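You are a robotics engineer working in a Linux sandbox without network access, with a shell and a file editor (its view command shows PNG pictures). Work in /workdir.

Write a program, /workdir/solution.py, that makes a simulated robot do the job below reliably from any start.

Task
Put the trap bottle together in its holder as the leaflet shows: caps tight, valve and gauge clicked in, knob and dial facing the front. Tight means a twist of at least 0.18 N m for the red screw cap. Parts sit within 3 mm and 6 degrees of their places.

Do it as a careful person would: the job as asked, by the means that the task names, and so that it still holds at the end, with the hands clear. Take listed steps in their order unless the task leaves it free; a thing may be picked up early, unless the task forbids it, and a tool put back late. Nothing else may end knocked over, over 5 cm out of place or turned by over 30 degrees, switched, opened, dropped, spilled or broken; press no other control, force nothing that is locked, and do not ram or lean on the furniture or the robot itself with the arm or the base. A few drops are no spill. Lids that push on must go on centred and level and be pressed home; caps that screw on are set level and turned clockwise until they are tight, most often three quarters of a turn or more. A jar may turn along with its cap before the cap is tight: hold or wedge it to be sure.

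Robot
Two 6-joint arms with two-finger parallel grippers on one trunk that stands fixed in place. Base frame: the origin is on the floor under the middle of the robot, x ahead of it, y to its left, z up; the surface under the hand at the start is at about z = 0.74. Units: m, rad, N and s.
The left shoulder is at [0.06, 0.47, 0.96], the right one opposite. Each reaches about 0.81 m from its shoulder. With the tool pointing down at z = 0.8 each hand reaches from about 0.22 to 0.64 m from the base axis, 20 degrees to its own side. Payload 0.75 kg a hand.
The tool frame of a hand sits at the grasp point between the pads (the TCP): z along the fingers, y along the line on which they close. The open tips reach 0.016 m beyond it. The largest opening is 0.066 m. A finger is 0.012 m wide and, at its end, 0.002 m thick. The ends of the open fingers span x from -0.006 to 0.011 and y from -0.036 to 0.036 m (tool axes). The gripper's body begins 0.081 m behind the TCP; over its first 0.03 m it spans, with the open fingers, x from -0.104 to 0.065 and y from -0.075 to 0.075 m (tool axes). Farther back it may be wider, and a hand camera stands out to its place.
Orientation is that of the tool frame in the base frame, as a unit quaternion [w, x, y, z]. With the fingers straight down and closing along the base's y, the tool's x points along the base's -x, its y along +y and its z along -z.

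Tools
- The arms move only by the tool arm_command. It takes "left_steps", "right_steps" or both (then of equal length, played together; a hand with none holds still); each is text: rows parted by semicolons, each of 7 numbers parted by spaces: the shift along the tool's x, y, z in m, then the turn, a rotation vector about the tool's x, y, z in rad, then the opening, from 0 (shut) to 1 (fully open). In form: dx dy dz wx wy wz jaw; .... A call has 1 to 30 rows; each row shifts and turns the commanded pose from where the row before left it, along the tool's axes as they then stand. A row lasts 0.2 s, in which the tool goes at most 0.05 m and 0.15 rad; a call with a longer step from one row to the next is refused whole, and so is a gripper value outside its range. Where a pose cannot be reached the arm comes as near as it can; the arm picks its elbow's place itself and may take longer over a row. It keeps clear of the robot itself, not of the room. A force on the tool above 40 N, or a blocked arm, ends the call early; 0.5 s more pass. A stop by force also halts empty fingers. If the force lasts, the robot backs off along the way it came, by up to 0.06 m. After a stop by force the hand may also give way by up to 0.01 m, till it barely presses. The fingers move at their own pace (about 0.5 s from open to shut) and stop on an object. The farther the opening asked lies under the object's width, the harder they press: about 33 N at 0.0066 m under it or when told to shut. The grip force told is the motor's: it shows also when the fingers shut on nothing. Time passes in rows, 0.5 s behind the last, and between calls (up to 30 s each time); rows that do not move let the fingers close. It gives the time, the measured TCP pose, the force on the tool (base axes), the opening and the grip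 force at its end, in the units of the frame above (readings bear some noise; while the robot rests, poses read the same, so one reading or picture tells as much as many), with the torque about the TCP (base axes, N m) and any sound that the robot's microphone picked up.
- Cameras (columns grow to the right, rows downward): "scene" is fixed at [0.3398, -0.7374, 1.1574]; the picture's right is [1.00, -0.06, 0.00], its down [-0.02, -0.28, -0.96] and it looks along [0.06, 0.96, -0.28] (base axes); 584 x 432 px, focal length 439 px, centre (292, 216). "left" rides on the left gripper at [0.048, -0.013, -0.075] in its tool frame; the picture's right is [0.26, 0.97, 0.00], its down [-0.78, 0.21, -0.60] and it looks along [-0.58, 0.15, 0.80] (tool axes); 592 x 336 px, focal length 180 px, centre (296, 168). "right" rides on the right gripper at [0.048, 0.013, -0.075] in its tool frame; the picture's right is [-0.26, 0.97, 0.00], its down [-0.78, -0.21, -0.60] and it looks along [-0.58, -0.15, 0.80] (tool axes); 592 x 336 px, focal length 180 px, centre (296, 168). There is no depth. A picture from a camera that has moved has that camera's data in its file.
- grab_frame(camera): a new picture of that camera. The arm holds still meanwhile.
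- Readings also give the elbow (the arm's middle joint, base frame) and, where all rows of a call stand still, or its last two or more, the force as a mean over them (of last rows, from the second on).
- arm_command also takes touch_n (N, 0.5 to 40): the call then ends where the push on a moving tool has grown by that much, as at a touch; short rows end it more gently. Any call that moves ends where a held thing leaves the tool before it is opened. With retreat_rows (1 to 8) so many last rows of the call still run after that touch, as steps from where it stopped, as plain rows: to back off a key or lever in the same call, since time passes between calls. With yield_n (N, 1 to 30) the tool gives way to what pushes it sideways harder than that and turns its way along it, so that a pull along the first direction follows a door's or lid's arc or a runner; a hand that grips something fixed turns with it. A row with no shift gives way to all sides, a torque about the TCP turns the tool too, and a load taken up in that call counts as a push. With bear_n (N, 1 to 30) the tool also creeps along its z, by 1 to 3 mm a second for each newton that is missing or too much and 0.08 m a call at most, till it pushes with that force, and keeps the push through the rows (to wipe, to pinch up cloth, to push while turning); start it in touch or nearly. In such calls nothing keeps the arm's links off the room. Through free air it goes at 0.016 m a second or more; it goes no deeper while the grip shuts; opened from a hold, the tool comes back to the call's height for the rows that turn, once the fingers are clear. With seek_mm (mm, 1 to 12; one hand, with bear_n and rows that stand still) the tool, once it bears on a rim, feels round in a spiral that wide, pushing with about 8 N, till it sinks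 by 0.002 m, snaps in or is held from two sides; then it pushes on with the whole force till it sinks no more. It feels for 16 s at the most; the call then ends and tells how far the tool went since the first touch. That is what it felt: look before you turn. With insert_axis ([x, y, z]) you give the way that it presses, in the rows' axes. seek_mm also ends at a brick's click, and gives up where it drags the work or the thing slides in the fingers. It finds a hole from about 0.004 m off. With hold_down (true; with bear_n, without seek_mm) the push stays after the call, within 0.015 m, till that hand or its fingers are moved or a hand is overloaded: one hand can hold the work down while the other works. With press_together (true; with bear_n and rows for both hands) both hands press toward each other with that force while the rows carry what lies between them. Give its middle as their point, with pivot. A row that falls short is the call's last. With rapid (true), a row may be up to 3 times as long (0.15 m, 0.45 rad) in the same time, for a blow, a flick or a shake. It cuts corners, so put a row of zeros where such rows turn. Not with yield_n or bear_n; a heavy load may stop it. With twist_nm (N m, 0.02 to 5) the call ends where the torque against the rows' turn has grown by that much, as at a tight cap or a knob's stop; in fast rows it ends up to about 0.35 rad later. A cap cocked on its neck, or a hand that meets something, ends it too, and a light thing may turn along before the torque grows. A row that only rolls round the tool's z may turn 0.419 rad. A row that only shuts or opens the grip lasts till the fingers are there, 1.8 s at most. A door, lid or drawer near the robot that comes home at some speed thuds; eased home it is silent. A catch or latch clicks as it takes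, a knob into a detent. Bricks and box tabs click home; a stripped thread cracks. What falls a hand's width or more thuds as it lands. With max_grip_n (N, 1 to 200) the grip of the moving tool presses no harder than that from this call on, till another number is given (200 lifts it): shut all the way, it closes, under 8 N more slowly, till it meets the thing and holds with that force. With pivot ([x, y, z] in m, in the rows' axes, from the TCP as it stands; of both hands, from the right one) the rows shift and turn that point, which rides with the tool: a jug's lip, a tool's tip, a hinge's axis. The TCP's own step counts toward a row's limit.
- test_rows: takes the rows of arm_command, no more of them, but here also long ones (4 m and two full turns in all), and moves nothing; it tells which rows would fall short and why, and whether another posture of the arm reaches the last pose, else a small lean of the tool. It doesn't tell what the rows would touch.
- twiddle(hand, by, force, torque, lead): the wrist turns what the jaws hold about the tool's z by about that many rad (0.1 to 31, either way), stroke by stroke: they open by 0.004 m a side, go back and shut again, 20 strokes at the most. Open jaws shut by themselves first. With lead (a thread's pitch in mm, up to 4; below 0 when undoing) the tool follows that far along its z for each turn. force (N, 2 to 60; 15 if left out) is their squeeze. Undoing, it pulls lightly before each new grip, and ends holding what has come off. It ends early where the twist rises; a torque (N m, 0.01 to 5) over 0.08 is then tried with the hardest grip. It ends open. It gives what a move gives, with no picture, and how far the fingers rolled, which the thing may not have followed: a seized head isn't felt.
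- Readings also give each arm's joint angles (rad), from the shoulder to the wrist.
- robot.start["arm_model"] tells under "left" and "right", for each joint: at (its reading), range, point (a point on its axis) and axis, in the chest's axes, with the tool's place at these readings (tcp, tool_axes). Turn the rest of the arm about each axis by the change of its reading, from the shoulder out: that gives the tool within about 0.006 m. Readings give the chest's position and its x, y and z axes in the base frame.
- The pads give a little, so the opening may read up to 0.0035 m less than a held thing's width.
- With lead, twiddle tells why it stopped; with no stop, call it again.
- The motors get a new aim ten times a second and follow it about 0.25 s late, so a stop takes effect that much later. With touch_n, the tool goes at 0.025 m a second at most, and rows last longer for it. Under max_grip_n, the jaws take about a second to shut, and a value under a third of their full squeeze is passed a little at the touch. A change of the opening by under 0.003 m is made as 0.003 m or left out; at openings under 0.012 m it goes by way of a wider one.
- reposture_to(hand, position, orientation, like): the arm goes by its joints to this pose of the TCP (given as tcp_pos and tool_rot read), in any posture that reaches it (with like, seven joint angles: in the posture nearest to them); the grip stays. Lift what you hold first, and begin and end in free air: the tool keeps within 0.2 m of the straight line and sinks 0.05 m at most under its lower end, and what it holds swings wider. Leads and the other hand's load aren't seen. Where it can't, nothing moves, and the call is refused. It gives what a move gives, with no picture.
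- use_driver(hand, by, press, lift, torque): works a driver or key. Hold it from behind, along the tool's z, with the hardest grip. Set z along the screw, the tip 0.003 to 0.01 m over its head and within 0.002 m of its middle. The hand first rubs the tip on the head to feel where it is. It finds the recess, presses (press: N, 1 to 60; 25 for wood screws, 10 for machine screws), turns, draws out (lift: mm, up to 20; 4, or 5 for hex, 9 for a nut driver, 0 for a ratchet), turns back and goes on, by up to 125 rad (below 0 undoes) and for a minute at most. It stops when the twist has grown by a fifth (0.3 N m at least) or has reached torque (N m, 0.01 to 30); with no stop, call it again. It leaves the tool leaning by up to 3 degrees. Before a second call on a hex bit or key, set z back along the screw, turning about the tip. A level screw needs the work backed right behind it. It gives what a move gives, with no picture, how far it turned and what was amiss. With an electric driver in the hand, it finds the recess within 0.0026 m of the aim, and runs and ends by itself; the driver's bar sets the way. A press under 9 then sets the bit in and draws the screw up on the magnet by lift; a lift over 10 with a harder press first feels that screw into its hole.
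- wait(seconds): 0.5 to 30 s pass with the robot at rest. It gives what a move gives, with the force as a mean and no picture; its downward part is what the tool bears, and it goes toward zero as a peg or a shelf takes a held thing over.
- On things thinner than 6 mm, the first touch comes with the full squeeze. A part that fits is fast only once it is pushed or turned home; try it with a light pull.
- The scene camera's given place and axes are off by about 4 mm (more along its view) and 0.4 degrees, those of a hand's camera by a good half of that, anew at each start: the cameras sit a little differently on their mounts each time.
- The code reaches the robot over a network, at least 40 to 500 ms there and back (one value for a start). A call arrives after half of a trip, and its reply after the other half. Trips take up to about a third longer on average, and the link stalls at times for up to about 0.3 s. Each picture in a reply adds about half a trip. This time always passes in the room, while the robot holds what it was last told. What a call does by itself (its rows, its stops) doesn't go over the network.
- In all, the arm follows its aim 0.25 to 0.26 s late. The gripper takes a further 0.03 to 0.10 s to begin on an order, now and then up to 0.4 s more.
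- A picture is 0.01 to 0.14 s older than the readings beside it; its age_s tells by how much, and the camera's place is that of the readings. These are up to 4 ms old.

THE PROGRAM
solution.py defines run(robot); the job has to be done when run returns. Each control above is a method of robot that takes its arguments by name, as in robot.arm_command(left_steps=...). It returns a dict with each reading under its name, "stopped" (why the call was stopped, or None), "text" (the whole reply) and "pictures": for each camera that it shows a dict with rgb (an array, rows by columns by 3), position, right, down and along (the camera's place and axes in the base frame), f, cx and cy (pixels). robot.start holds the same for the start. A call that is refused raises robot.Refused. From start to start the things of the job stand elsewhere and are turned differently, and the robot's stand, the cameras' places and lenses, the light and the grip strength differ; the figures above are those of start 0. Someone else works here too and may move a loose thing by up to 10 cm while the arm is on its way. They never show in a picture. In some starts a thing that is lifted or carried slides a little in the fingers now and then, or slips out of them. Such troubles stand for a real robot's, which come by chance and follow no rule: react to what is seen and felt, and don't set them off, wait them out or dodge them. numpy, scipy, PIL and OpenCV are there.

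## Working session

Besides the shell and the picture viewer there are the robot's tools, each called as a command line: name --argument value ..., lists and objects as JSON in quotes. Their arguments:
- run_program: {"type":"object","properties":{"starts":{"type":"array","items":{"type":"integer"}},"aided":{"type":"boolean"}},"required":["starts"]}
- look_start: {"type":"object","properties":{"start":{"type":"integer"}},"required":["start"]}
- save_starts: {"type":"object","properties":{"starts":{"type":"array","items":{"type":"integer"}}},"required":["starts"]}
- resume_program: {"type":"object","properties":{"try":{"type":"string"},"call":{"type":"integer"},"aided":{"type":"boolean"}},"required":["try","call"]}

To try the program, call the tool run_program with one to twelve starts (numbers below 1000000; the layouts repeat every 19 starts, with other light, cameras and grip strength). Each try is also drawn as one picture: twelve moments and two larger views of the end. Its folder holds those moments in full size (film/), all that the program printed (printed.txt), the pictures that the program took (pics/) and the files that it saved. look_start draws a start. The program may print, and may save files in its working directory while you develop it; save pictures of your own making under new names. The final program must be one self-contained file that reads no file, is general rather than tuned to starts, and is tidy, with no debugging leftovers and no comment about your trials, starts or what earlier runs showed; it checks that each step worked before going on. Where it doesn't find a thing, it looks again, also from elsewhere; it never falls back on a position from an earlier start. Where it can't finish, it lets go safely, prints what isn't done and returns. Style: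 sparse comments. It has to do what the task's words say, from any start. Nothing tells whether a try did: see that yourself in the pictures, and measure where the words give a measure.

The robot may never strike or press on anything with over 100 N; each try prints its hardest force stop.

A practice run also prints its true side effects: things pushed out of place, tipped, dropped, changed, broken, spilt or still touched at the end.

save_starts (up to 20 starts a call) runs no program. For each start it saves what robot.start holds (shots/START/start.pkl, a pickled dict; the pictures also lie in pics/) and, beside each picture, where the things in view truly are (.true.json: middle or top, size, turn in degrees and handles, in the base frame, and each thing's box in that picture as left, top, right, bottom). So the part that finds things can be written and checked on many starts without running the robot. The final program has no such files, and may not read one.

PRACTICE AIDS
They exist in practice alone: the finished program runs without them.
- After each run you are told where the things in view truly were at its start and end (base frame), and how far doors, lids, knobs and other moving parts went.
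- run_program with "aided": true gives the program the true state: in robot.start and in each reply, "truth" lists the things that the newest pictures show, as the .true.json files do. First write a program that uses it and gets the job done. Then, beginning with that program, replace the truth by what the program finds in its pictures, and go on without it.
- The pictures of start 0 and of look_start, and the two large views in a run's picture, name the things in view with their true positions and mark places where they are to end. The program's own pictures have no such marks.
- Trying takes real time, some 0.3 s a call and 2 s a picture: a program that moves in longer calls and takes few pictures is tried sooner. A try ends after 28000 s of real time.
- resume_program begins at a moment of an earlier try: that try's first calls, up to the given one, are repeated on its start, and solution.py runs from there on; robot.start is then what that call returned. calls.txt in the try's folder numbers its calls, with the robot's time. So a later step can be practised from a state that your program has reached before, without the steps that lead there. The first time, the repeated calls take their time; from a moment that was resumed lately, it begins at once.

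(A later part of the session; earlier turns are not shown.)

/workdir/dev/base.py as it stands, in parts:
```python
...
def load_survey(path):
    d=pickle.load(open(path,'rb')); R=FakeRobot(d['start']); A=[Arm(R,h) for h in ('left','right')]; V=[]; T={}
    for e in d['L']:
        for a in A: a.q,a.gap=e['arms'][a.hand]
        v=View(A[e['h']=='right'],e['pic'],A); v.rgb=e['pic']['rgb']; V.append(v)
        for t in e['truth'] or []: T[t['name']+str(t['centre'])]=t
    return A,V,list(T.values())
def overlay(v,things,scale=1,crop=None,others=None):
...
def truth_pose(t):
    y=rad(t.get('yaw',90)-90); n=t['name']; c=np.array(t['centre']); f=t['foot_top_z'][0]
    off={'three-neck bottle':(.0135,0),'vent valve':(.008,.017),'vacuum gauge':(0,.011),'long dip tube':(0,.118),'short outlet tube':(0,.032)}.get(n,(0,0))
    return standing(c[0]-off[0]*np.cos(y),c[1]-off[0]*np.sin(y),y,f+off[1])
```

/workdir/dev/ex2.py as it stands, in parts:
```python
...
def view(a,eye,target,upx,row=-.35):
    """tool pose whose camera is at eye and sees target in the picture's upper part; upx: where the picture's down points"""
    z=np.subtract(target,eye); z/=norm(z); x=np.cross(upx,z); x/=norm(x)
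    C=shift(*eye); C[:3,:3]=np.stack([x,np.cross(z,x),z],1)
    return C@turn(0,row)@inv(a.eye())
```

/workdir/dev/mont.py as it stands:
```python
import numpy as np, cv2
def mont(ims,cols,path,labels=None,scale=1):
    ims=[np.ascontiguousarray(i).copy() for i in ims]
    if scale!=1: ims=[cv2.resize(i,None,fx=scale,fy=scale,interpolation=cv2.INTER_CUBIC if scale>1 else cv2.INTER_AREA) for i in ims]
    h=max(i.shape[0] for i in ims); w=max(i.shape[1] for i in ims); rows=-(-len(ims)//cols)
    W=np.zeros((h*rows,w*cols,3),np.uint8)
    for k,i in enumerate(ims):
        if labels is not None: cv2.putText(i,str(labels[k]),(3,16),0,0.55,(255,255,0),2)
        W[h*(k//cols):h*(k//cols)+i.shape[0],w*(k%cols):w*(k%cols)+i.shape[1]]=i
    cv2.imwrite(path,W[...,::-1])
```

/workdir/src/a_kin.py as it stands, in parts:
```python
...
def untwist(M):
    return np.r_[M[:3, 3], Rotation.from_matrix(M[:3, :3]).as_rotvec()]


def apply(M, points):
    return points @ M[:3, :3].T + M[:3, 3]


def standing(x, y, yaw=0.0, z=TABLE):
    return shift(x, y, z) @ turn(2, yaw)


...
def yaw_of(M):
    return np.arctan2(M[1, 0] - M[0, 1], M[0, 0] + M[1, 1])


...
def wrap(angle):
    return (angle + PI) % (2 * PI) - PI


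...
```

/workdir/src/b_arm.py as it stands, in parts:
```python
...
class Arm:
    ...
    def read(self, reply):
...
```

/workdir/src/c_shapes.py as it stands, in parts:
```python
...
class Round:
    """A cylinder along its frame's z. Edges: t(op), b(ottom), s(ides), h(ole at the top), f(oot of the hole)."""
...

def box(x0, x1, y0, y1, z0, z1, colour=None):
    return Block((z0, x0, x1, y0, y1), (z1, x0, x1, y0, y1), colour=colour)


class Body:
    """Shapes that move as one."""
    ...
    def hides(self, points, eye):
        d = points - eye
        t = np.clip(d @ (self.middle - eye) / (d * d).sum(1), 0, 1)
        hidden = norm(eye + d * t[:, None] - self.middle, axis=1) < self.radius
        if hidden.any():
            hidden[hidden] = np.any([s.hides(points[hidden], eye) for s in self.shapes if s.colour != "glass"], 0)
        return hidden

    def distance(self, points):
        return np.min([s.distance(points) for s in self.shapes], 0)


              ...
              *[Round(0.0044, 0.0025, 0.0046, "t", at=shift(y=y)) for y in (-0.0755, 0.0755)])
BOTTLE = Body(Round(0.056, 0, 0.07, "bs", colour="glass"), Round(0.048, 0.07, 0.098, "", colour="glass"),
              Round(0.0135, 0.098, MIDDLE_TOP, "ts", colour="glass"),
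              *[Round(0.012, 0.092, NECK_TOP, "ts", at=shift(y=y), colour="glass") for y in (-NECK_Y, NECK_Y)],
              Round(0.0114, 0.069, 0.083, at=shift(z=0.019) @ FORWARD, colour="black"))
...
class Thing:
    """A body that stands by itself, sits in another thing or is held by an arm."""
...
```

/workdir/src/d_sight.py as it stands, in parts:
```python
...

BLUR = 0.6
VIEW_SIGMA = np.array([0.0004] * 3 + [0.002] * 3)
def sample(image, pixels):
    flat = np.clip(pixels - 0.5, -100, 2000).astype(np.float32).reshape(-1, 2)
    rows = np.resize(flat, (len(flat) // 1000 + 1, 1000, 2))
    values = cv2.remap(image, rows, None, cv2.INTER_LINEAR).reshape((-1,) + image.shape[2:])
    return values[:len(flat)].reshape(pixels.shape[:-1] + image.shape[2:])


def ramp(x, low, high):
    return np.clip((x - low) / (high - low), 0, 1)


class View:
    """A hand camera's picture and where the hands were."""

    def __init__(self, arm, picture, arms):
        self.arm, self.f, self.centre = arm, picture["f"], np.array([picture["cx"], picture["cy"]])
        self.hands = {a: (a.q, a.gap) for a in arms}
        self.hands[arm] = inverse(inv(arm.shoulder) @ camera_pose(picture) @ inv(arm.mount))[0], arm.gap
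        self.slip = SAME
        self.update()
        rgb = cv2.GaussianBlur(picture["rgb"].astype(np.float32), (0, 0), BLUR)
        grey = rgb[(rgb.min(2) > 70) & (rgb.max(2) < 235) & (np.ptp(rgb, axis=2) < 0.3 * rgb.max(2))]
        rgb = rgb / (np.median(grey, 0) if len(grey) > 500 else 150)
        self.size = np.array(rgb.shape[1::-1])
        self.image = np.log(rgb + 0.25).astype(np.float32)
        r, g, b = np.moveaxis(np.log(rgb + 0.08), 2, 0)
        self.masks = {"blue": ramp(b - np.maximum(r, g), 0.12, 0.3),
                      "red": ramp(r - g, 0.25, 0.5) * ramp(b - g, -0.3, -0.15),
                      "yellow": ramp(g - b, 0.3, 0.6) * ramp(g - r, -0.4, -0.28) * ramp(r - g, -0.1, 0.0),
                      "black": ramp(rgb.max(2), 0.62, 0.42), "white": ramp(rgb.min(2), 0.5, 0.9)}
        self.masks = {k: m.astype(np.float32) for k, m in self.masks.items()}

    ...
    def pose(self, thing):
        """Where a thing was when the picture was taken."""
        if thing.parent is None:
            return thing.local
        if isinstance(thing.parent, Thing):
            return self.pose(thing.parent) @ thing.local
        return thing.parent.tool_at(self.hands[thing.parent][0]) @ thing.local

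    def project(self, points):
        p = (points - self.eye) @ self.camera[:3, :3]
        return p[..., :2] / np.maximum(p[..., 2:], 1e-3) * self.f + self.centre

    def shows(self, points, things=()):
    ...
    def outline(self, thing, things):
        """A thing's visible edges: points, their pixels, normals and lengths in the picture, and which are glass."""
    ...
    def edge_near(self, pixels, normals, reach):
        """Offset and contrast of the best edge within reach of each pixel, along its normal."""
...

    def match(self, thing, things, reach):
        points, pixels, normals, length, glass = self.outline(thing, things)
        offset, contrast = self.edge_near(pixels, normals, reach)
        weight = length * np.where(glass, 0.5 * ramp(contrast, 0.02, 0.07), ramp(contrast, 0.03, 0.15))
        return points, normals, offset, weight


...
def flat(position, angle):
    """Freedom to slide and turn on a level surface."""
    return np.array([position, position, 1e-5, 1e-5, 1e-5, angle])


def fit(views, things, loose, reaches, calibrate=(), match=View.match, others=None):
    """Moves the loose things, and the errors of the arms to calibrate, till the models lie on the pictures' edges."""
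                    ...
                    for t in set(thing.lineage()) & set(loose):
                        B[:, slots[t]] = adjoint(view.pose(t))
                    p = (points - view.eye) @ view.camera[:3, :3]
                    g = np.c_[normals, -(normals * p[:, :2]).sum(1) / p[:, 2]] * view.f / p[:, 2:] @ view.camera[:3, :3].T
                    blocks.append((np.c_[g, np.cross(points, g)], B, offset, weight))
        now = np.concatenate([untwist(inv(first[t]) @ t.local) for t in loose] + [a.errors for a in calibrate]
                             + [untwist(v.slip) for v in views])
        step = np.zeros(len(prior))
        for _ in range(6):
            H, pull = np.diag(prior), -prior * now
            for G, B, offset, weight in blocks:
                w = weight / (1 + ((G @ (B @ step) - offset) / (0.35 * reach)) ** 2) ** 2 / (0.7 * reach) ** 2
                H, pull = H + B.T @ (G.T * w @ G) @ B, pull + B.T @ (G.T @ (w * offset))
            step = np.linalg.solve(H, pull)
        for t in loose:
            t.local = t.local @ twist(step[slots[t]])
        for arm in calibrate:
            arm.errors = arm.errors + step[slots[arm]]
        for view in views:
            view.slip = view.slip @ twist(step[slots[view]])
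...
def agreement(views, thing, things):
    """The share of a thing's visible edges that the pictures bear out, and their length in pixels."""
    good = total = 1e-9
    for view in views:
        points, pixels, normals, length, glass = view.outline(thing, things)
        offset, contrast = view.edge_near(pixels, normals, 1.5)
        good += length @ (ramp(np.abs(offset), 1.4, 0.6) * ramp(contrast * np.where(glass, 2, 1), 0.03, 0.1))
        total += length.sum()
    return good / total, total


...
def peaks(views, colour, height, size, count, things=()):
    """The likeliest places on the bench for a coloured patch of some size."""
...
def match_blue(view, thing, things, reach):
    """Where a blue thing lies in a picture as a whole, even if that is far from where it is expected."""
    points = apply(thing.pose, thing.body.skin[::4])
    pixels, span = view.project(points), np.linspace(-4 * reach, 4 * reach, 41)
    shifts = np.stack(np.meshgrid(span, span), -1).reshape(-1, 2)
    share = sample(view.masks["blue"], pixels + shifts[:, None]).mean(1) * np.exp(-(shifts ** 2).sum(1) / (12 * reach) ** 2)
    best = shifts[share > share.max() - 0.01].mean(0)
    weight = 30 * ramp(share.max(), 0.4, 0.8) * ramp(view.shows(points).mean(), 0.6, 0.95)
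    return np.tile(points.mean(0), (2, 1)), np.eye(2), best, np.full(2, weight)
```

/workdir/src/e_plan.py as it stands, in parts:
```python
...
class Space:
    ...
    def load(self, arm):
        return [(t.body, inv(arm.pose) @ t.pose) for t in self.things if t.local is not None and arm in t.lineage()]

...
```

View /workdir/v/a.png

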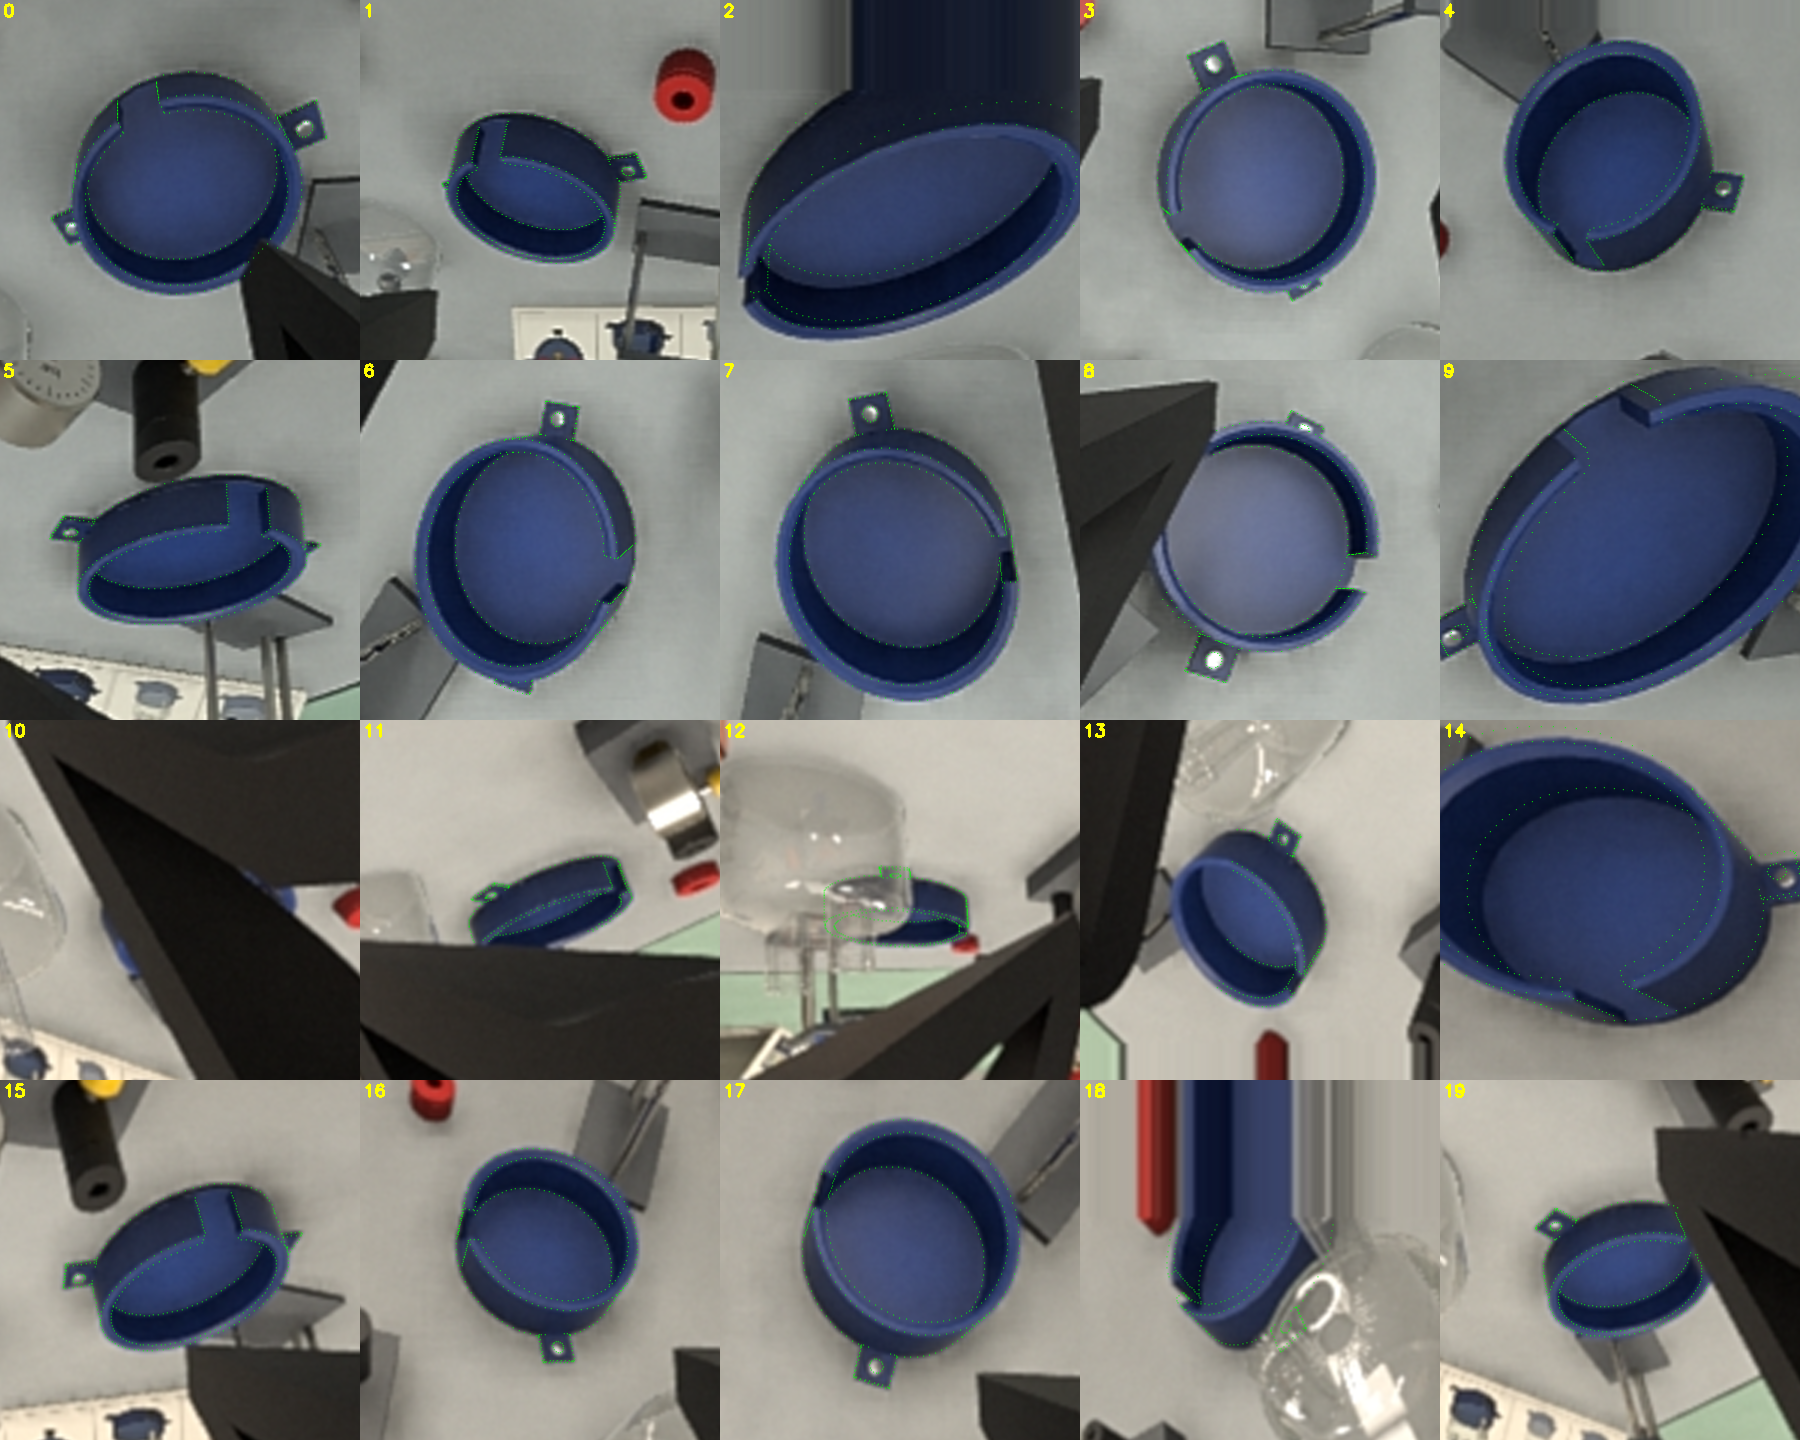

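```bash
cd /workdir; python3 - <<'E'
s=open('/workdir/src/d_sight.py').read()
s=s.replace("""        r, g, b = np.moveaxis(np.log(rgb + 0.08), 2, 0)
""","""        dy, dx = np.gradient(self.image, axis=(0, 1))
        grain = np.stack([(dx * dx - dy * dy).sum(2), 2 * (dx * dy).sum(2)], -1)
        power = norm(grain, axis=2)
        self.grain = grain / (0.5 * power + 0.5 * cv2.dilate(power, np.ones((3, 3))) + FAINT ** 2)[..., None]
        r, g, b = np.moveaxis(np.log(rgb + 0.08), 2, 0)
""")
s=s.replace("BLUR = 0.6","BLUR, FAINT = 0.6, 0.04")
s=s.replace("""    def match(self, thing, things, reach):
        points, pixels, normals, length, glass = self.outline(thing, things)
        offset, contrast = self.edge_near(pixels, normals, reach)
""","""    def support(self, pixels, normals, length):
        \"\"\"How much of the edges' length runs along the picture's grain, for one or many placings.\"\"\"
        x, y = normals.T
        grain = sample(self.grain, pixels)
        return grain[..., 0] @ (length * (x * x - y * y)) + grain[..., 1] @ (length * 2 * x * y)

    def match(self, thing, things, reach):
        \"\"\"Finds a thing's edges, first as a whole within reach, then one by one.\"\"\"
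        points, pixels, normals, length, glass = self.outline(thing, things)
        moves = grid(reach, 0.7)
        move = moves[(self.support(pixels + moves[:, None], normals, length)
                      * (1 - 0.2 * (moves ** 2).sum(1) / (reach + 0.1) ** 2)).argmax()]
        offset, contrast = self.edge_near(pixels + move, normals, 1.5 + 0.15 * reach)
        offset += normals @ move
""")
s=s.replace("""def ramp(x""","""def grid(span, step):
    ticks = np.arange(-int(span / step), int(span / step) + 1) * step
    return np.stack(np.meshgrid(ticks, ticks), -1).reshape(-1, 2)


def ramp(x""")
s=s.replace("""        for _ in range(6):
""","""        noise = 0.5 + 0.1 * reach
        for scale in np.geomspace(2 * reach + 1, noise, 7):
""").replace("(0.35 * reach)) ** 2) ** 2 / (0.7 * reach) ** 2","scale) ** 2) ** 2 / (2 * noise) ** 2")
s=s.replace("""    pixels, span = view.project(points), np.linspace(-4 * reach, 4 * reach, 41)
    shifts = np.stack(np.meshgrid(span, span), -1).reshape(-1, 2)
""","""    pixels, shifts = view.project(points), grid(reach, reach / 20)
""").replace("(12 * reach) ** 2","(3 * reach) ** 2").replace("weight = 30 *","weight = 5 *")
s=s.replace("""        points, pixels, normals, length, glass = view.outline(thing, things)
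        offset, contrast = view.edge_near(pixels, normals, 1.5)
        good += length @ (ramp(np.abs(offset), 1.4, 0.6) * ramp(contrast * np.where(glass, 2, 1), 0.03, 0.1))
""","""        points, pixels, normals, length, glass = view.outline(thing, things)
        good += view.support(pixels, normals, length)
""")
open('/workdir/src/d_sight.py','w').write(s)
E
cat > dev/t3.py <<'E'
exec(open('/workdir/dev/base.py').read())
for s in sys.argv[1:]:
    t0=time.time(); A,V,T=load_survey(f'/workdir/runs/022_start{s}/survey.pkl')
    p=peaks(V,'blue',.02,.06,3); print(s,[x[:2]*1e3 for x in p])
    H=Thing('holder',HOLDER,None,standing(*p[0][:2],PI))
    fit(V,[H],{H:flat(.05,1e-4)},[32,20,12],A,match_blue)
    sd=fit(V,[H],{H:flat(.05,.3)},[12,10,8,6,4,2,1,0,0],A)
    for a in A: print('  ',a.errors[:3]*1e3,np.degrees(a.errors[3:6]),np.degrees(a.errors[6:12]),a.errors[12:15]*1e3,np.degrees(a.errors[15:]))
    print(H.local[:2,3]*1e3,np.degrees(yaw_of(H.local)),[round(agreement([v],H,[H])[0],2).item() for v in V],time.time()-t0)
    S=np.array([untwist(v.slip) for v in V]); print('   slip',S.std(0)*1e3)
mont([overlay(v,[H],3,(H.pose[:3,3],60)) for v in V],5,'/workdir/v/a.png',range(20))
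E
python3 dev/t3.py 0 1 2 3 5 4
```

```text
0 [array([484.,  84.]), array([532., 168.]), array([712., -96.])]
   [-2.2  1.3  1.8] [0.  0.4 0. ] [ 0.  -0.1 -0.3  0.4  0.3 -1. ] [-0.1  0.9  1.3] [ 0.1  0.1 -0. ]
   [ 2.2 -1.3  2.7] [-0.1  0.  -0. ] [-0.5  0.2 -0.2  1.9  0.7 -1.3] [1.8 1.1 1.8] [-0.1  0.1 -0. ]
[480.7  90.9] -179.93136500015396 [0.69, 0.71, 0.66, 0.68, 0.65, 0.63, 0.66, 0.62, 0.55, 0.67, 1.0, 0.58, 0.36, 0.61, 0.64, 0.6, 0.71, 0.68, 0.61, 0.62] 3.3700037002563477
   slip [0.1 0.1 0.2 0.7 0.6 0.5]
1 [array([484.,  96.]), array([532., 180.]), array([580.,  96.])]
   [-7.4  3.1  4.1] [ 0.1  0.3 -0. ] [-0.3  0.4 -0.2  0.2 -2.6 -3.5] [ 1.4  0.9 -3.3] [ 0.2  0.2 -0. ]
   [ 7.4 -3.1  5.7] [-0.   0.3 -0. ] [-1.3  0.1 -0.1  3.7  2.4 -1.4] [ 0.9 -0.6  1. ] [-0.1 -0.1 -0. ]
[481.4  91. ] 179.7539851172632 [0.65, 0.7, 0.24, 0.69, 0.65, 0.65, 0.65, 0.66, 0.66, 0.65, 0.67, 0.55, 0.23, 0.54, 0.64, 0.63, 0.71, 0.71, 0.62, 0.63] 3.369433641433716
   slip [0.1 0.1 0.1 0.6 0.7 0.4]
2 [array([532., -24.]), array([628., -24.]), array([532.,  72.])]
   [1.1 4.1 2.4] [-0.   0.1  0. ] [ 0.8  0.3 -0.1 -1.1  0.7  0.7] [-1.5 -0.5  0.3] [-0.2 -0.   0. ]
   [-1.1 -4.1  1.7] [ 0.1  0.4 -0. ] [-0.5 -0.1 -0.4  4.3 -2.5  0.7] [ 1.3  3.2 -0.8] [-0.  0.  0.]
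[534.8  -2.3] -179.41842135490498 [0.67, 0.6, 0.44, 0.55, 0.64, 0.63, 0.65, 0.68, 0.6, 0.68, 0.67, 0.65, 0.51, 0.66, 0.62, 0.62, 0.66, 0.7, 0.67, 0.66] 3.4770374298095703
   slip [0.1 0.1 0.2 0.6 0.4 0.3]
3 [array([484.,  48.]), array([484., -48.]), array([712., -72.])]
   [-4.3  1.4  2.5] [ 0.1  0.3 -0. ] [-0.1  0.  -0.2  0.3 -1.9 -0.1] [ 1.  -0.9 -2. ] [ 0.   0.1 -0. ]
   [ 4.2 -1.4  9.1] [-0.2  0.4 -0. ] [-0.8  0.1 -0.1  2.1  0.4 -1.1] [ 4.6  0.3 -3.9] [-0.2  0.1 -0. ]
[485.8  40.8] -179.8933137302027 [0.66, 0.68, 0.65, 0.67, 0.65, 0.61, 0.65, 0.64, 0.47, 0.67, 0.6, 0.61, 0.34, 0.62, 0.67, 0.64, 0.66, 0.6, 0.62, 0.68] 3.471714496612549
   slip [0.1 0.1 0.2 0.7 0.8 0.4]
5 [array([484.,  48.]), array([472., -48.]), array([712., -36.])]
   [-2.9  1.3  0.8] [-0.1  0.5 -0. ] [-0.3 -0.  -0.4  0.1 -1.9  1.9] [ 0.4 -0.8 -2.9] [ 0.1 -0.1  0. ]
   [ 2.9 -1.3  4. ] [-0.3  0.2 -0. ] [-0.4  0.3 -0.7  0.5  0.8 -0.1] [ 0.8 -1.7 -3.2] [-0.1  0.1 -0. ]
[486.5  38.2] 179.87238091590643 [0.66, 0.67, 0.65, 0.67, 0.65, 0.6, 0.66, 0.64, 0.48, 0.65, 0.64, 0.63, 0.42, 0.63, 0.66, 0.6, 0.69, 0.65, 0.63, 0.68] 3.559500217437744
   slip [0.1 0.1 0.2 0.6 0.7 0.3]
4 [array([520., 192.]), array([616., 192.]), array([568., 276.])]
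   [1.  1.5 0.6] [-0.2  0.1  0. ] [ 0.2  0.3 -0.3 -1.3 -0.4  3.6] [2.6 0.2 0. ] [0.1 0.  0. ]
   [-1.  -1.5  7.9] [-0.4  0.4 -0. ] [-0.   0.  -0.3 -0.3 -0.5 -1.4] [-0.4  0.3 -1.9] [ 0.1 -0.2 -0. ]
[534.2 187.5] 179.8349323264793 [0.65, 0.68, 0.6, 0.69, 0.65, 0.65, 0.67, 0.71, 0.63, 0.62, 1.0, 0.58, 0.32, 0.65, 0.64, 0.63, 0.68, 0.69, 0.43, 0.65] 3.3429248332977295
   slip [0.1 0.1 0.1 0.7 0.5 0.4]
```

```bash
cd /workdir; cat >> dev/base.py <<'E'
def calibrated(s,run='022'):
    A,V,T=load_survey(f'/workdir/runs/{run}_start{s}/survey.pkl')
    p=peaks(V,'blue',.02,.06,3)
    H=Thing('holder',HOLDER,None,standing(*p[0][:2],PI))
    fit(V,[H],{H:flat(.05,1e-4)},[32,20,12],A,match_blue)
    sd=fit(V,[H],{H:flat(.05,.3)},[12,10,8,6,4,2,1,0,0],A)
    return A,V,T,H
E
cat > dev/t4.py <<'E'
exec(open('/workdir/dev/base.py').read())
A,V,T,H=calibrated(int(sys.argv[1]))
tb=[t for t in T if 'three' in t['name']][0]
B=Thing('bottle',BOTTLE,None,truth_pose(tb))
sd=fit(V,[H,B],{H:flat(.05,.3),B:flat(.01,.02)},[4,3,2,1,0,0],A)
print(B.local[:2,3]*1e3,np.degrees(yaw_of(B.local)),truth_pose(tb)[:2,3]*1e3,tb['yaw']-90,sd[B]*1e3)
ag=[agreement([v],B,[H,B]) for v in V]; print([(round(a,2).item(),int(b)) for a,b in ag])
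I=np.argsort([-b for a,b in ag])[:8]; ims=[]
c=(B.pose[:3,3]+[0,0,.07],55)
for i in I:
    v=V[i]; ims.append(overlay(v,[B],4,c))
    g=v.grain; hsv=np.stack([(np.arctan2(g[...,1],g[...,0])%(2*PI))/2/PI*180,0*g[...,0]+200,np.clip(norm(g,axis=2),0,1)*255],-1).astype(np.uint8); v.rgb=cv2.cvtColor(hsv,cv2.COLOR_HSV2RGB); ims.append(overlay(v,[],4,c))
mont(ims,4,'/workdir/v/a.png')
E
python3 dev/t4.py 3
```

```text
[ 494.6 -187.3] -14.48511546756789 [ 491.  -186.5] -15.0 [2.8 3.2 0.  0.  0.  4.6]
[(1.0, 0), (0.27, 201), (0.22, 141), (0.27, 357), (0.25, 791), (0.25, 387), (0.19, 489), (0.19, 514), (0.3, 231), (0.15, 244), (0.17, 575), (0.21, 415), (0.27, 646), (0.2, 511), (0.26, 562), (0.25, 483), (0.21, 601), (0.18, 488), (0.17, 460), (0.25, 767)]
```

View /workdir/v/a.png

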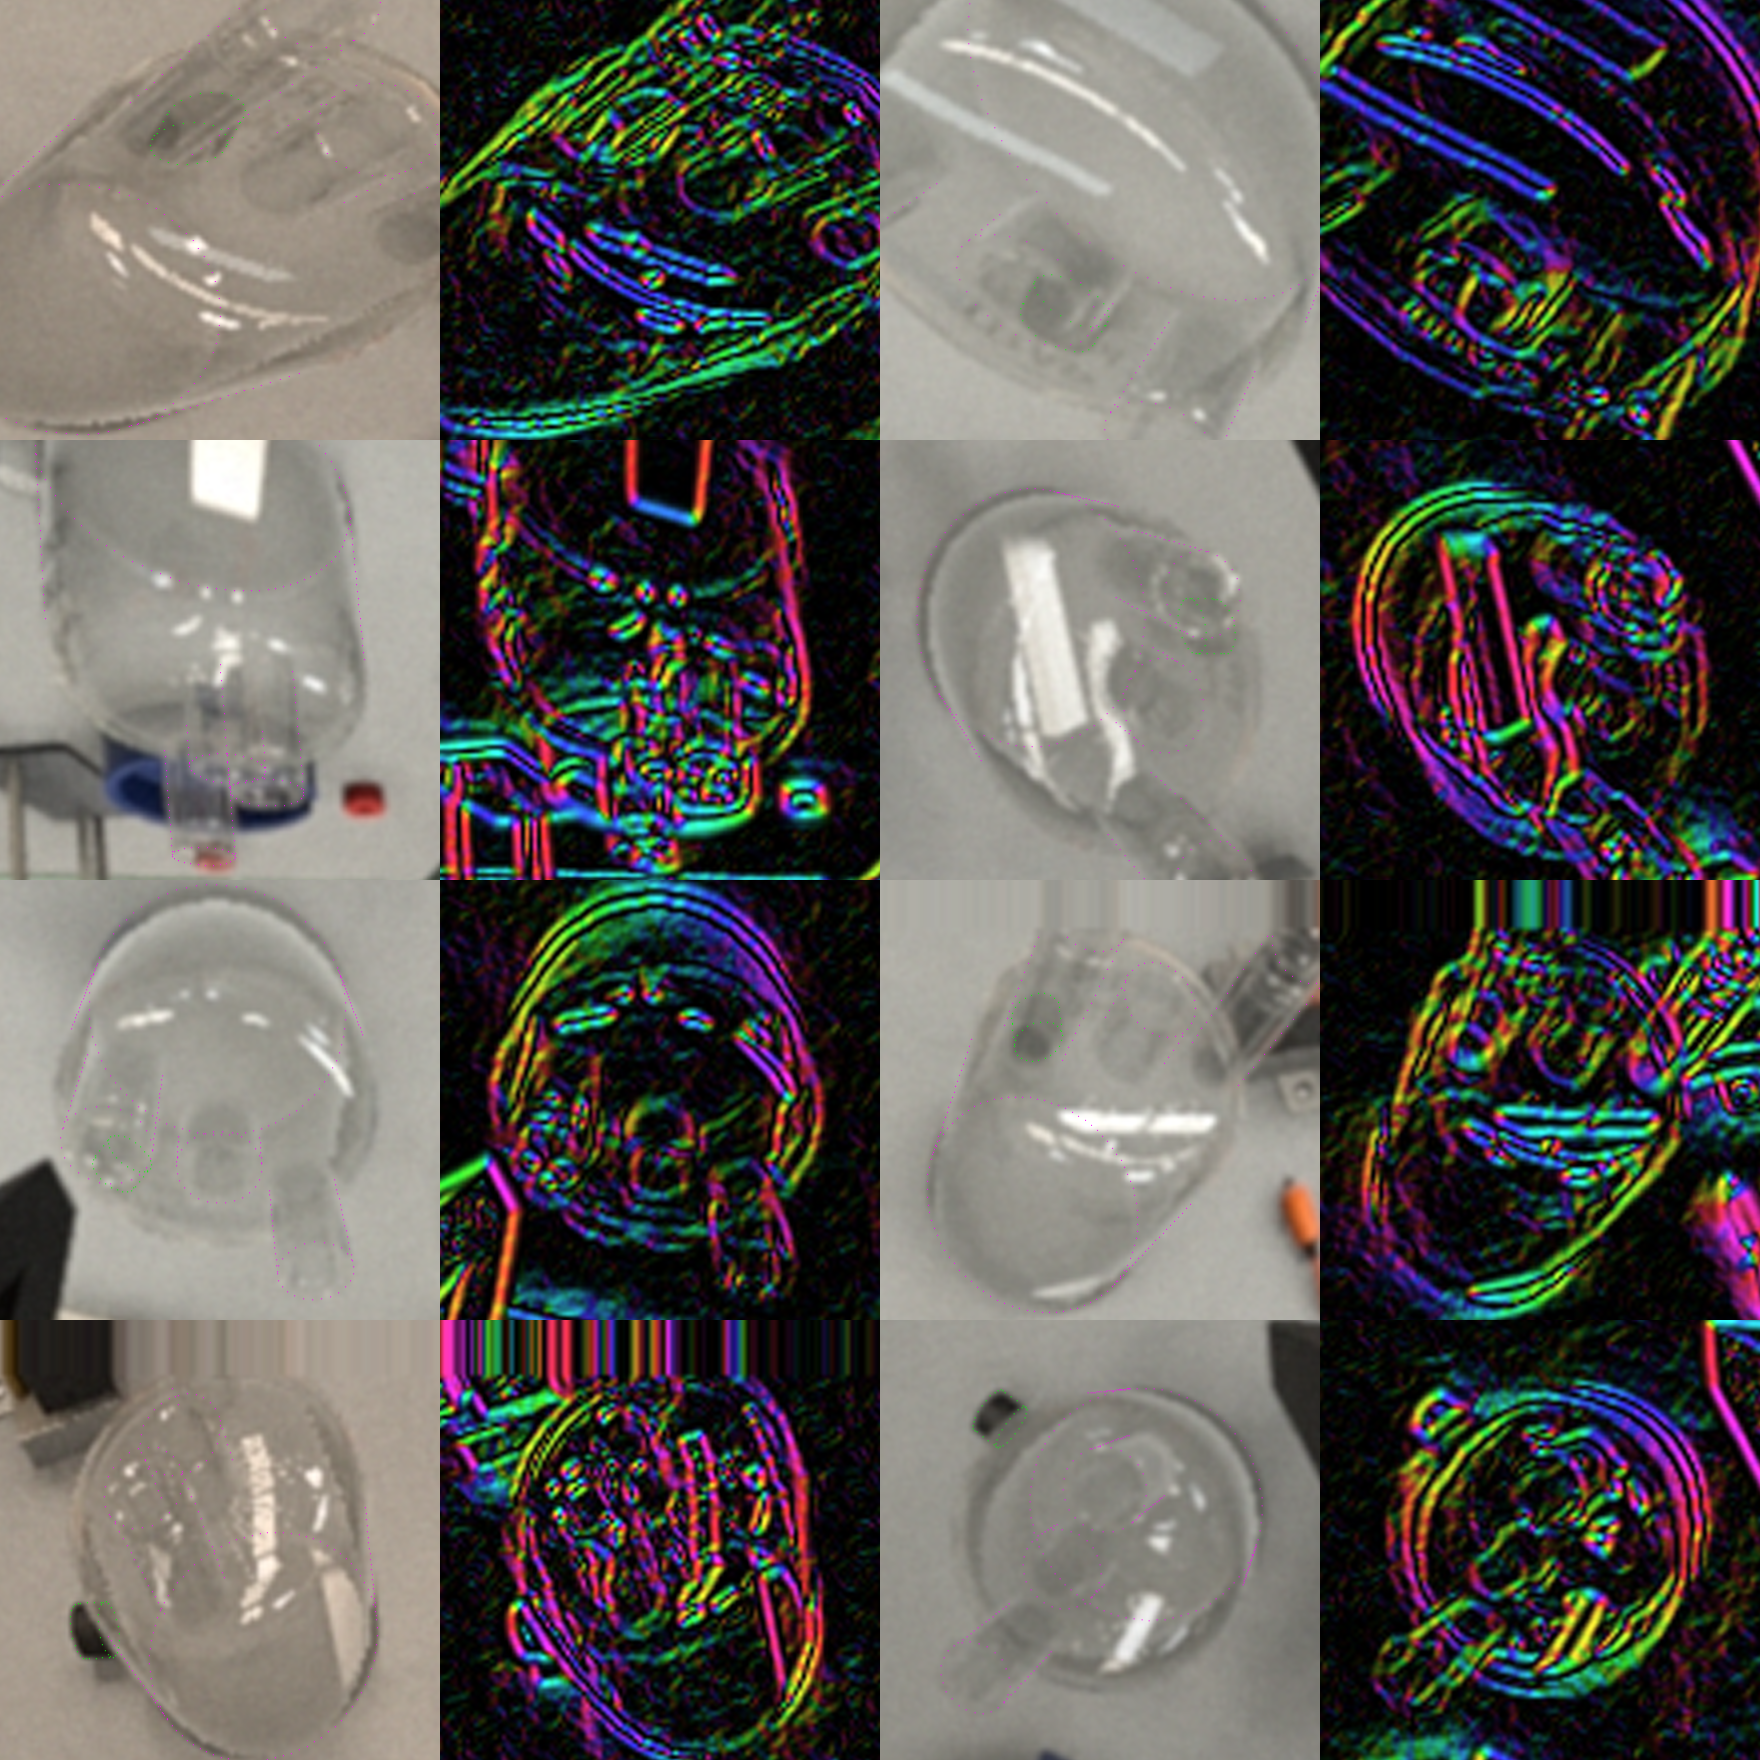

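```bash
cd /workdir; python3 - <<'E'
s=open('/workdir/src/d_sight.py').read()
a=s.index("        dy, dx = np.gradient"); b=s.index("        r, g, b = np.moveaxis")
s=s[:a]+"        self.grain = grain_of(self.image)\n"+s[b:]
s=s.replace("""class View:""",'''def grain_of(image):
    """The direction of edges, by doubled angles, nearly regardless of their contrast."""
    dy, dx = np.gradient(image, axis=(0, 1))
    grain = np.stack([(dx * dx - dy * dy).sum(2), 2 * (dx * dy).sum(2)], -1)
    power = norm(grain, axis=2)
    return grain / (0.5 * power + 0.5 * cv2.dilate(power, np.ones((3, 3))) + FAINT ** 2)[..., None]


class View:''')
s+='''

CELL = 0.002
BENCH_X, BENCH_Y = np.meshgrid(np.arange(0.2, 0.74, CELL), np.arange(-0.44, 0.58, CELL))


def plan(views, height):
    """The pictures' grain laid on a level plane; edges at that height add up."""
    points = np.stack([BENCH_X, BENCH_Y, 0 * BENCH_X + TABLE + height], -1)
    total, count = 0, 1.5
    for view in views:
        coarse = points[::4, ::4]
        seen = view.shows(coarse.reshape(-1, 3)) & (norm(coarse - view.eye, axis=2) < 0.5).ravel()
        seen = cv2.resize(cv2.erode(seen.reshape(coarse.shape[:2]).astype(np.float32), None), points.shape[1::-1])[..., None]
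        total, count = total + seen * grain_of(sample(view.image, view.project(points))), count + seen
    return cv2.GaussianBlur(total / count, (0, 0), 0.7)
'''
open('/workdir/src/d_sight.py','w').write(s)
E
cat > dev/t5.py <<'E'
exec(open('/workdir/dev/base.py').read())
A,V,T,H=calibrated(int(sys.argv[1])); ims=[]
for h in (0,.019,.026,.132,.14):
    t=time.time(); g=plan(V,h); print(time.time()-t)
    hsv=np.stack([(np.arctan2(g[...,1],g[...,0])%(2*PI))/2/PI*180,0*g[...,0]+200,np.clip(norm(g,axis=2)*2.5,0,1)*255],-1).astype(np.uint8); ims.append(cv2.cvtColor(hsv,cv2.COLOR_HSV2RGB)[50:430])
mont(ims,5,'/workdir/v/a.png',None,1.4)
E
python3 dev/t5.py 3
```

```text
0.34343433380126953
0.3116014003753662
0.3206288814544678
0.33235883712768555
0.3400261402130127
```

View /workdir/v/a.png

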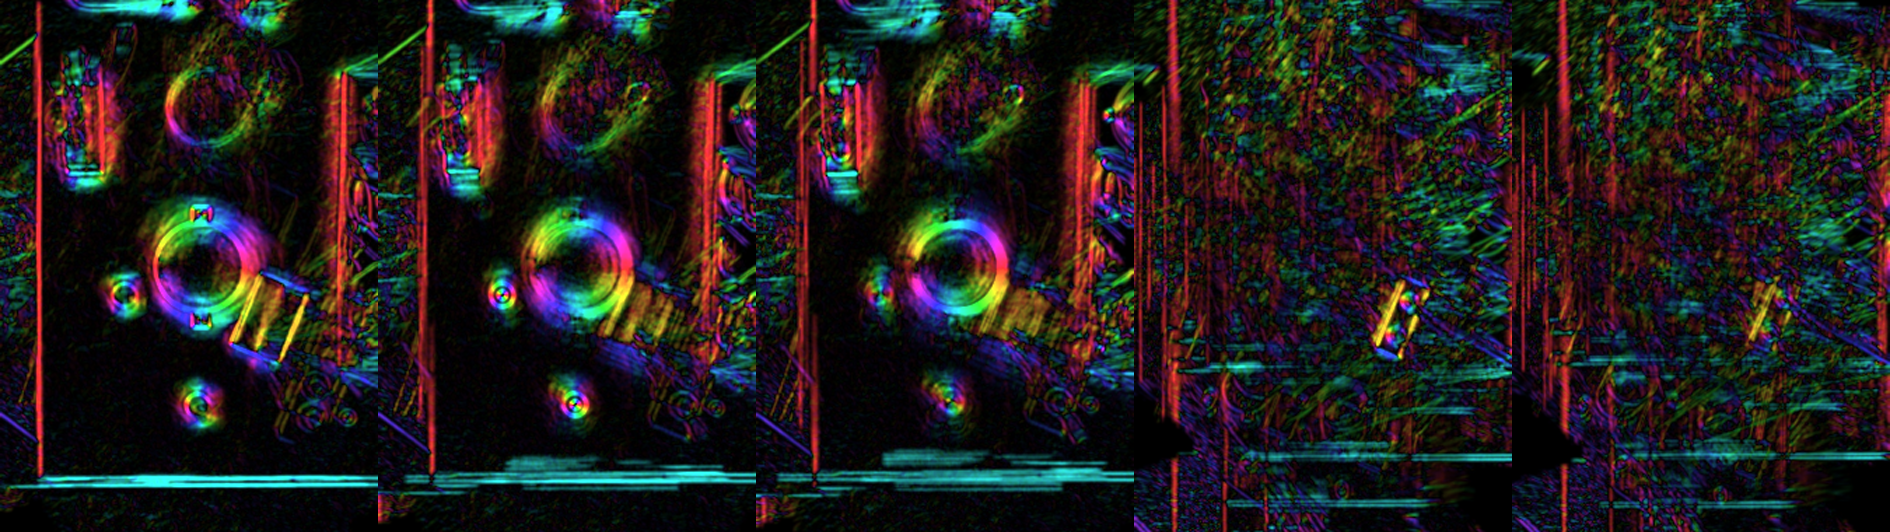

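```bash
cd /workdir; python3 - <<'E'
s=open('/workdir/src/c_shapes.py').read()
s=s.replace('''def box(x0''','''class Dome(Block):
    """Milky glass turned from a profile of (radius, height); only its outline shows."""

    def __init__(self, *profile):
        self.colour = "glass"
        a = np.arange(96) * 2 * PI / 96
        self.rings = np.array([np.stack([r * np.cos(a), r * np.sin(a), 0 * a + z], 1) for r, z in profile])
        self.planes = np.unique(ConvexHull(self.rings[:, ::4].reshape(-1, 3)).equations.round(6), axis=0)
        self.skin = np.vstack([self.rings[:, ::3].reshape(-1, 3), self.rings[2, ::3] + 0.02 * UP, self.rings[2, ::3] + 0.04 * UP])

    def edges(self, eye):
        points = self.rings.reshape(-1, 3)
        rays = (points - eye) @ np.linalg.svd((points.mean(0) - eye)[None])[2].T
        loop = points[cv2.convexHull((rays[:, 1:] / rays[:, :1]).astype(np.float32), returnPoints=False).ravel()]
        loop = np.vstack([loop, loop[0]])
        way = np.r_[0, np.cumsum(norm(np.diff(loop, axis=0), axis=1))]
        loop = np.stack([np.interp(np.linspace(0, way[-1], 130), way, c) for c in loop.T], 1)
        return [((loop[1:] + loop[:-1]) / 2, np.diff(loop, axis=0))]


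def box(x0''')
s=s.replace('''BOTTLE = Body(Round(0.056, 0, 0.07, "bs", colour="glass"), Round(0.048, 0.07, 0.098, "", colour="glass"),
''','''BOTTLE = Body(Dome((0.053, 0), (0.0555, 0.002), (0.056, 0.005), (0.056, 0.068), (0.055, 0.076), (0.0515, 0.084),
                   (0.045, 0.091), (0.036, 0.096), (0.025, 0.098)),
''')
s=s.replace('''for s in self.shapes if s.colour != "glass"], 0)''','''for s in self.shapes], 0)''')
open('/workdir/src/c_shapes.py','w').write(s)
E
cat > dev/t6.py <<'E'
exec(open('/workdir/dev/base.py').read())
# average grain across the bottle's outline, in the profile plane
acc=0;cnt=0; lum=0
r=np.arange(0,.075,.00025); z=np.arange(.16,-.01,-.00025); Rr,Z=np.meshgrid(r,z)
for s in range(6):
    A,V,T,H=calibrated(s)
    tb=[t for t in T if 'three' in t['name']][0]
    B=Thing('bottle',BOTTLE,None,truth_pose(tb))
    fit(V,[H,B],{H:flat(.05,.3),B:flat(.01,.02)},[4,3,2,1,0,0],A)
    print(s,(B.local-truth_pose(tb))[:2,3]*1e3,np.degrees(wrap(yaw_of(B.local)-rad(tb['yaw']-90))),agreement(V,B,[H,B]))
    pickle.dump((A,V,T,H.local,B.local),open(f'/tmp/cal{s}.pkl','wb'))
E
python3 dev/t6.py
cat > dev/t7.py <<'E'
exec(open('/workdir/dev/base.py').read())
from scipy.optimize import minimize
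D=[pickle.load(open(f'/tmp/cal{s}.pkl','rb')) for s in range(6)]
def prof(p):
    R,f,z1,h,r2,n=p; a=np.linspace(0,PI/2,7)[1:]
    return [(R-f,0),(R-.3*f,.3*f),(R,f),(R,z1)]+[(r2+(R-r2)*np.cos(x)**n,z1+h*np.sin(x)**n) for x in a]
VS=[(v,Bl) for A,V,T,Hl,Bl in D for v in V if norm(v.eye-Bl[:3,3])<.38]
def score(body):
    g=t=0
    for v,Bl in VS:
        B=Thing('b',body,None,Bl); a,b=agreement([v],B,[]); g+=a*b; t+=b
    return g/t
p=np.array([.056,.003,.068,.03,.025,1.]); st=np.array([.0005,.002,.003,.002,.005,.15])
for it in range(2):
  for k in range(6):
    c=[]
    for d in (-3,-2,-1,0,1,2,3):
        q=p.copy(); q[k]+=d*st[k]; q[1]=max(q[1],.0003); c.append(score(Body(Dome(*prof(q)))))
    p[k]+=(np.argmax(c)-3)*st[k]; p[1]=max(p[1],.0003); print(k,np.round(np.array(c)*100,1),p[k])
print(np.round(prof(p),4).tolist())
E
python3 dev/t7.py
```

```text
0 [0.  0.9] 0.015642913229172894 (np.float64(0.2930472091811041), np.float64(8367.28627255752))
1 [-0.4  1. ] -0.6260820221236995 (np.float64(0.2747089960206083), np.float64(8459.919675880019))
2 [4.5 6.6] -0.09071959809594196 (np.float64(0.30957884375747147), np.float64(5264.309346202867))
3 [3.8 0.2] -0.1284924857916969 (np.float64(0.2582347337714025), np.float64(7602.854046673143))
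4 [ 1.2 -3.5] 0.7658615101664141 (np.float64(0.302679290903851), np.float64(5713.386555818094))
5 [ 3.9 -3.1] 0.576272894515337 (np.float64(0.2995546718386994), np.float64(6716.701932130098))
0 [29.8 32.7 34.8 35.4 34.2 31.1 26.9] 0.056
1 [34.7 34.7 35.2 35.4 34.4 32.1 29.8] 0.003
2 [29.6 31.1 34.4 35.4 33.2 33.2 36. ] 0.07700000000000001
3 [33.  34.5 35.7 36.  35.5 34.8 34.1] 0.03
4 [33.7 34.6 35.5 36.  35.6 34.1 31.8] 0.025
5 [26.8 30.5 34.5 36.  34.2 32.6 33.4] 1.0
0 [28.7 31.3 34.1 36.  35.7 32.7 27.4] 0.056
1 [35.4 35.4 35.8 36.  35.  33.  30.4] 0.003
2 [35.4 33.2 33.2 36.  34.  30.1 27. ] 0.07700000000000001
3 [33.  34.5 35.7 36.  35.5 34.8 34.1] 0.03
4 [33.7 34.6 35.5 36.  35.6 34.1 31.8] 0.025
5 [26.8 30.5 34.5 36.  34.2 32.6 33.4] 1.0
[[0.053, 0.0], [0.0551, 0.0009], [0.056, 0.003], [0.056, 0.077], [0.0549, 0.0848], [0.0518, 0.092], [0.0469, 0.0982], [0.0405, 0.103], [0.033, 0.106], [0.025, 0.107]]
```

```bash
cd /workdir; cat > dev/t8.py <<'E'
exec(open('/workdir/dev/base.py').read())
D=[pickle.load(open(f'/tmp/cal{s}.pkl','rb')) for s in range(6)]
P=[[0.053, 0.0], [0.0551, 0.0009], [0.056, 0.003], [0.056, 0.077], [0.0549, 0.0848], [0.0518, 0.092], [0.0469, 0.0982], [0.0405, 0.103], [0.033, 0.106], [0.025, 0.107]]
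body=Body(Dome(*P),*BOTTLE.shapes[1:])
VS=[]
for A,V,T,Hl,Bl in D:
    for v in V:
        c=Bl[:3,3]+[0,0,.09]; d=v.eye-c; px=v.project(c)
        if v.shows(apply(Bl,body.skin)).mean()>.9 and abs(px[0]-296)<150: VS.append((d[2]/norm(d)+norm(d)*1.5,v,Bl))
VS.sort(key=lambda x:x[0]); ims=[]
for _,v,Bl in VS[:6]:
    B=Thing('b',body,None,Bl); c=(Bl[:3,3]+[0,0,.08],50); v.rgb=np.clip((v.rgb-np.median(v.rgb[v.rgb>90]))*2.+140,0,255).astype(np.uint8)
    ims+=[overlay(v,[],6,c),overlay(v,[B],6,c)]
mont(ims[:6],2,'/workdir/v/a.png')
E
python3 dev/t8.py
```

```text
(no output)
```

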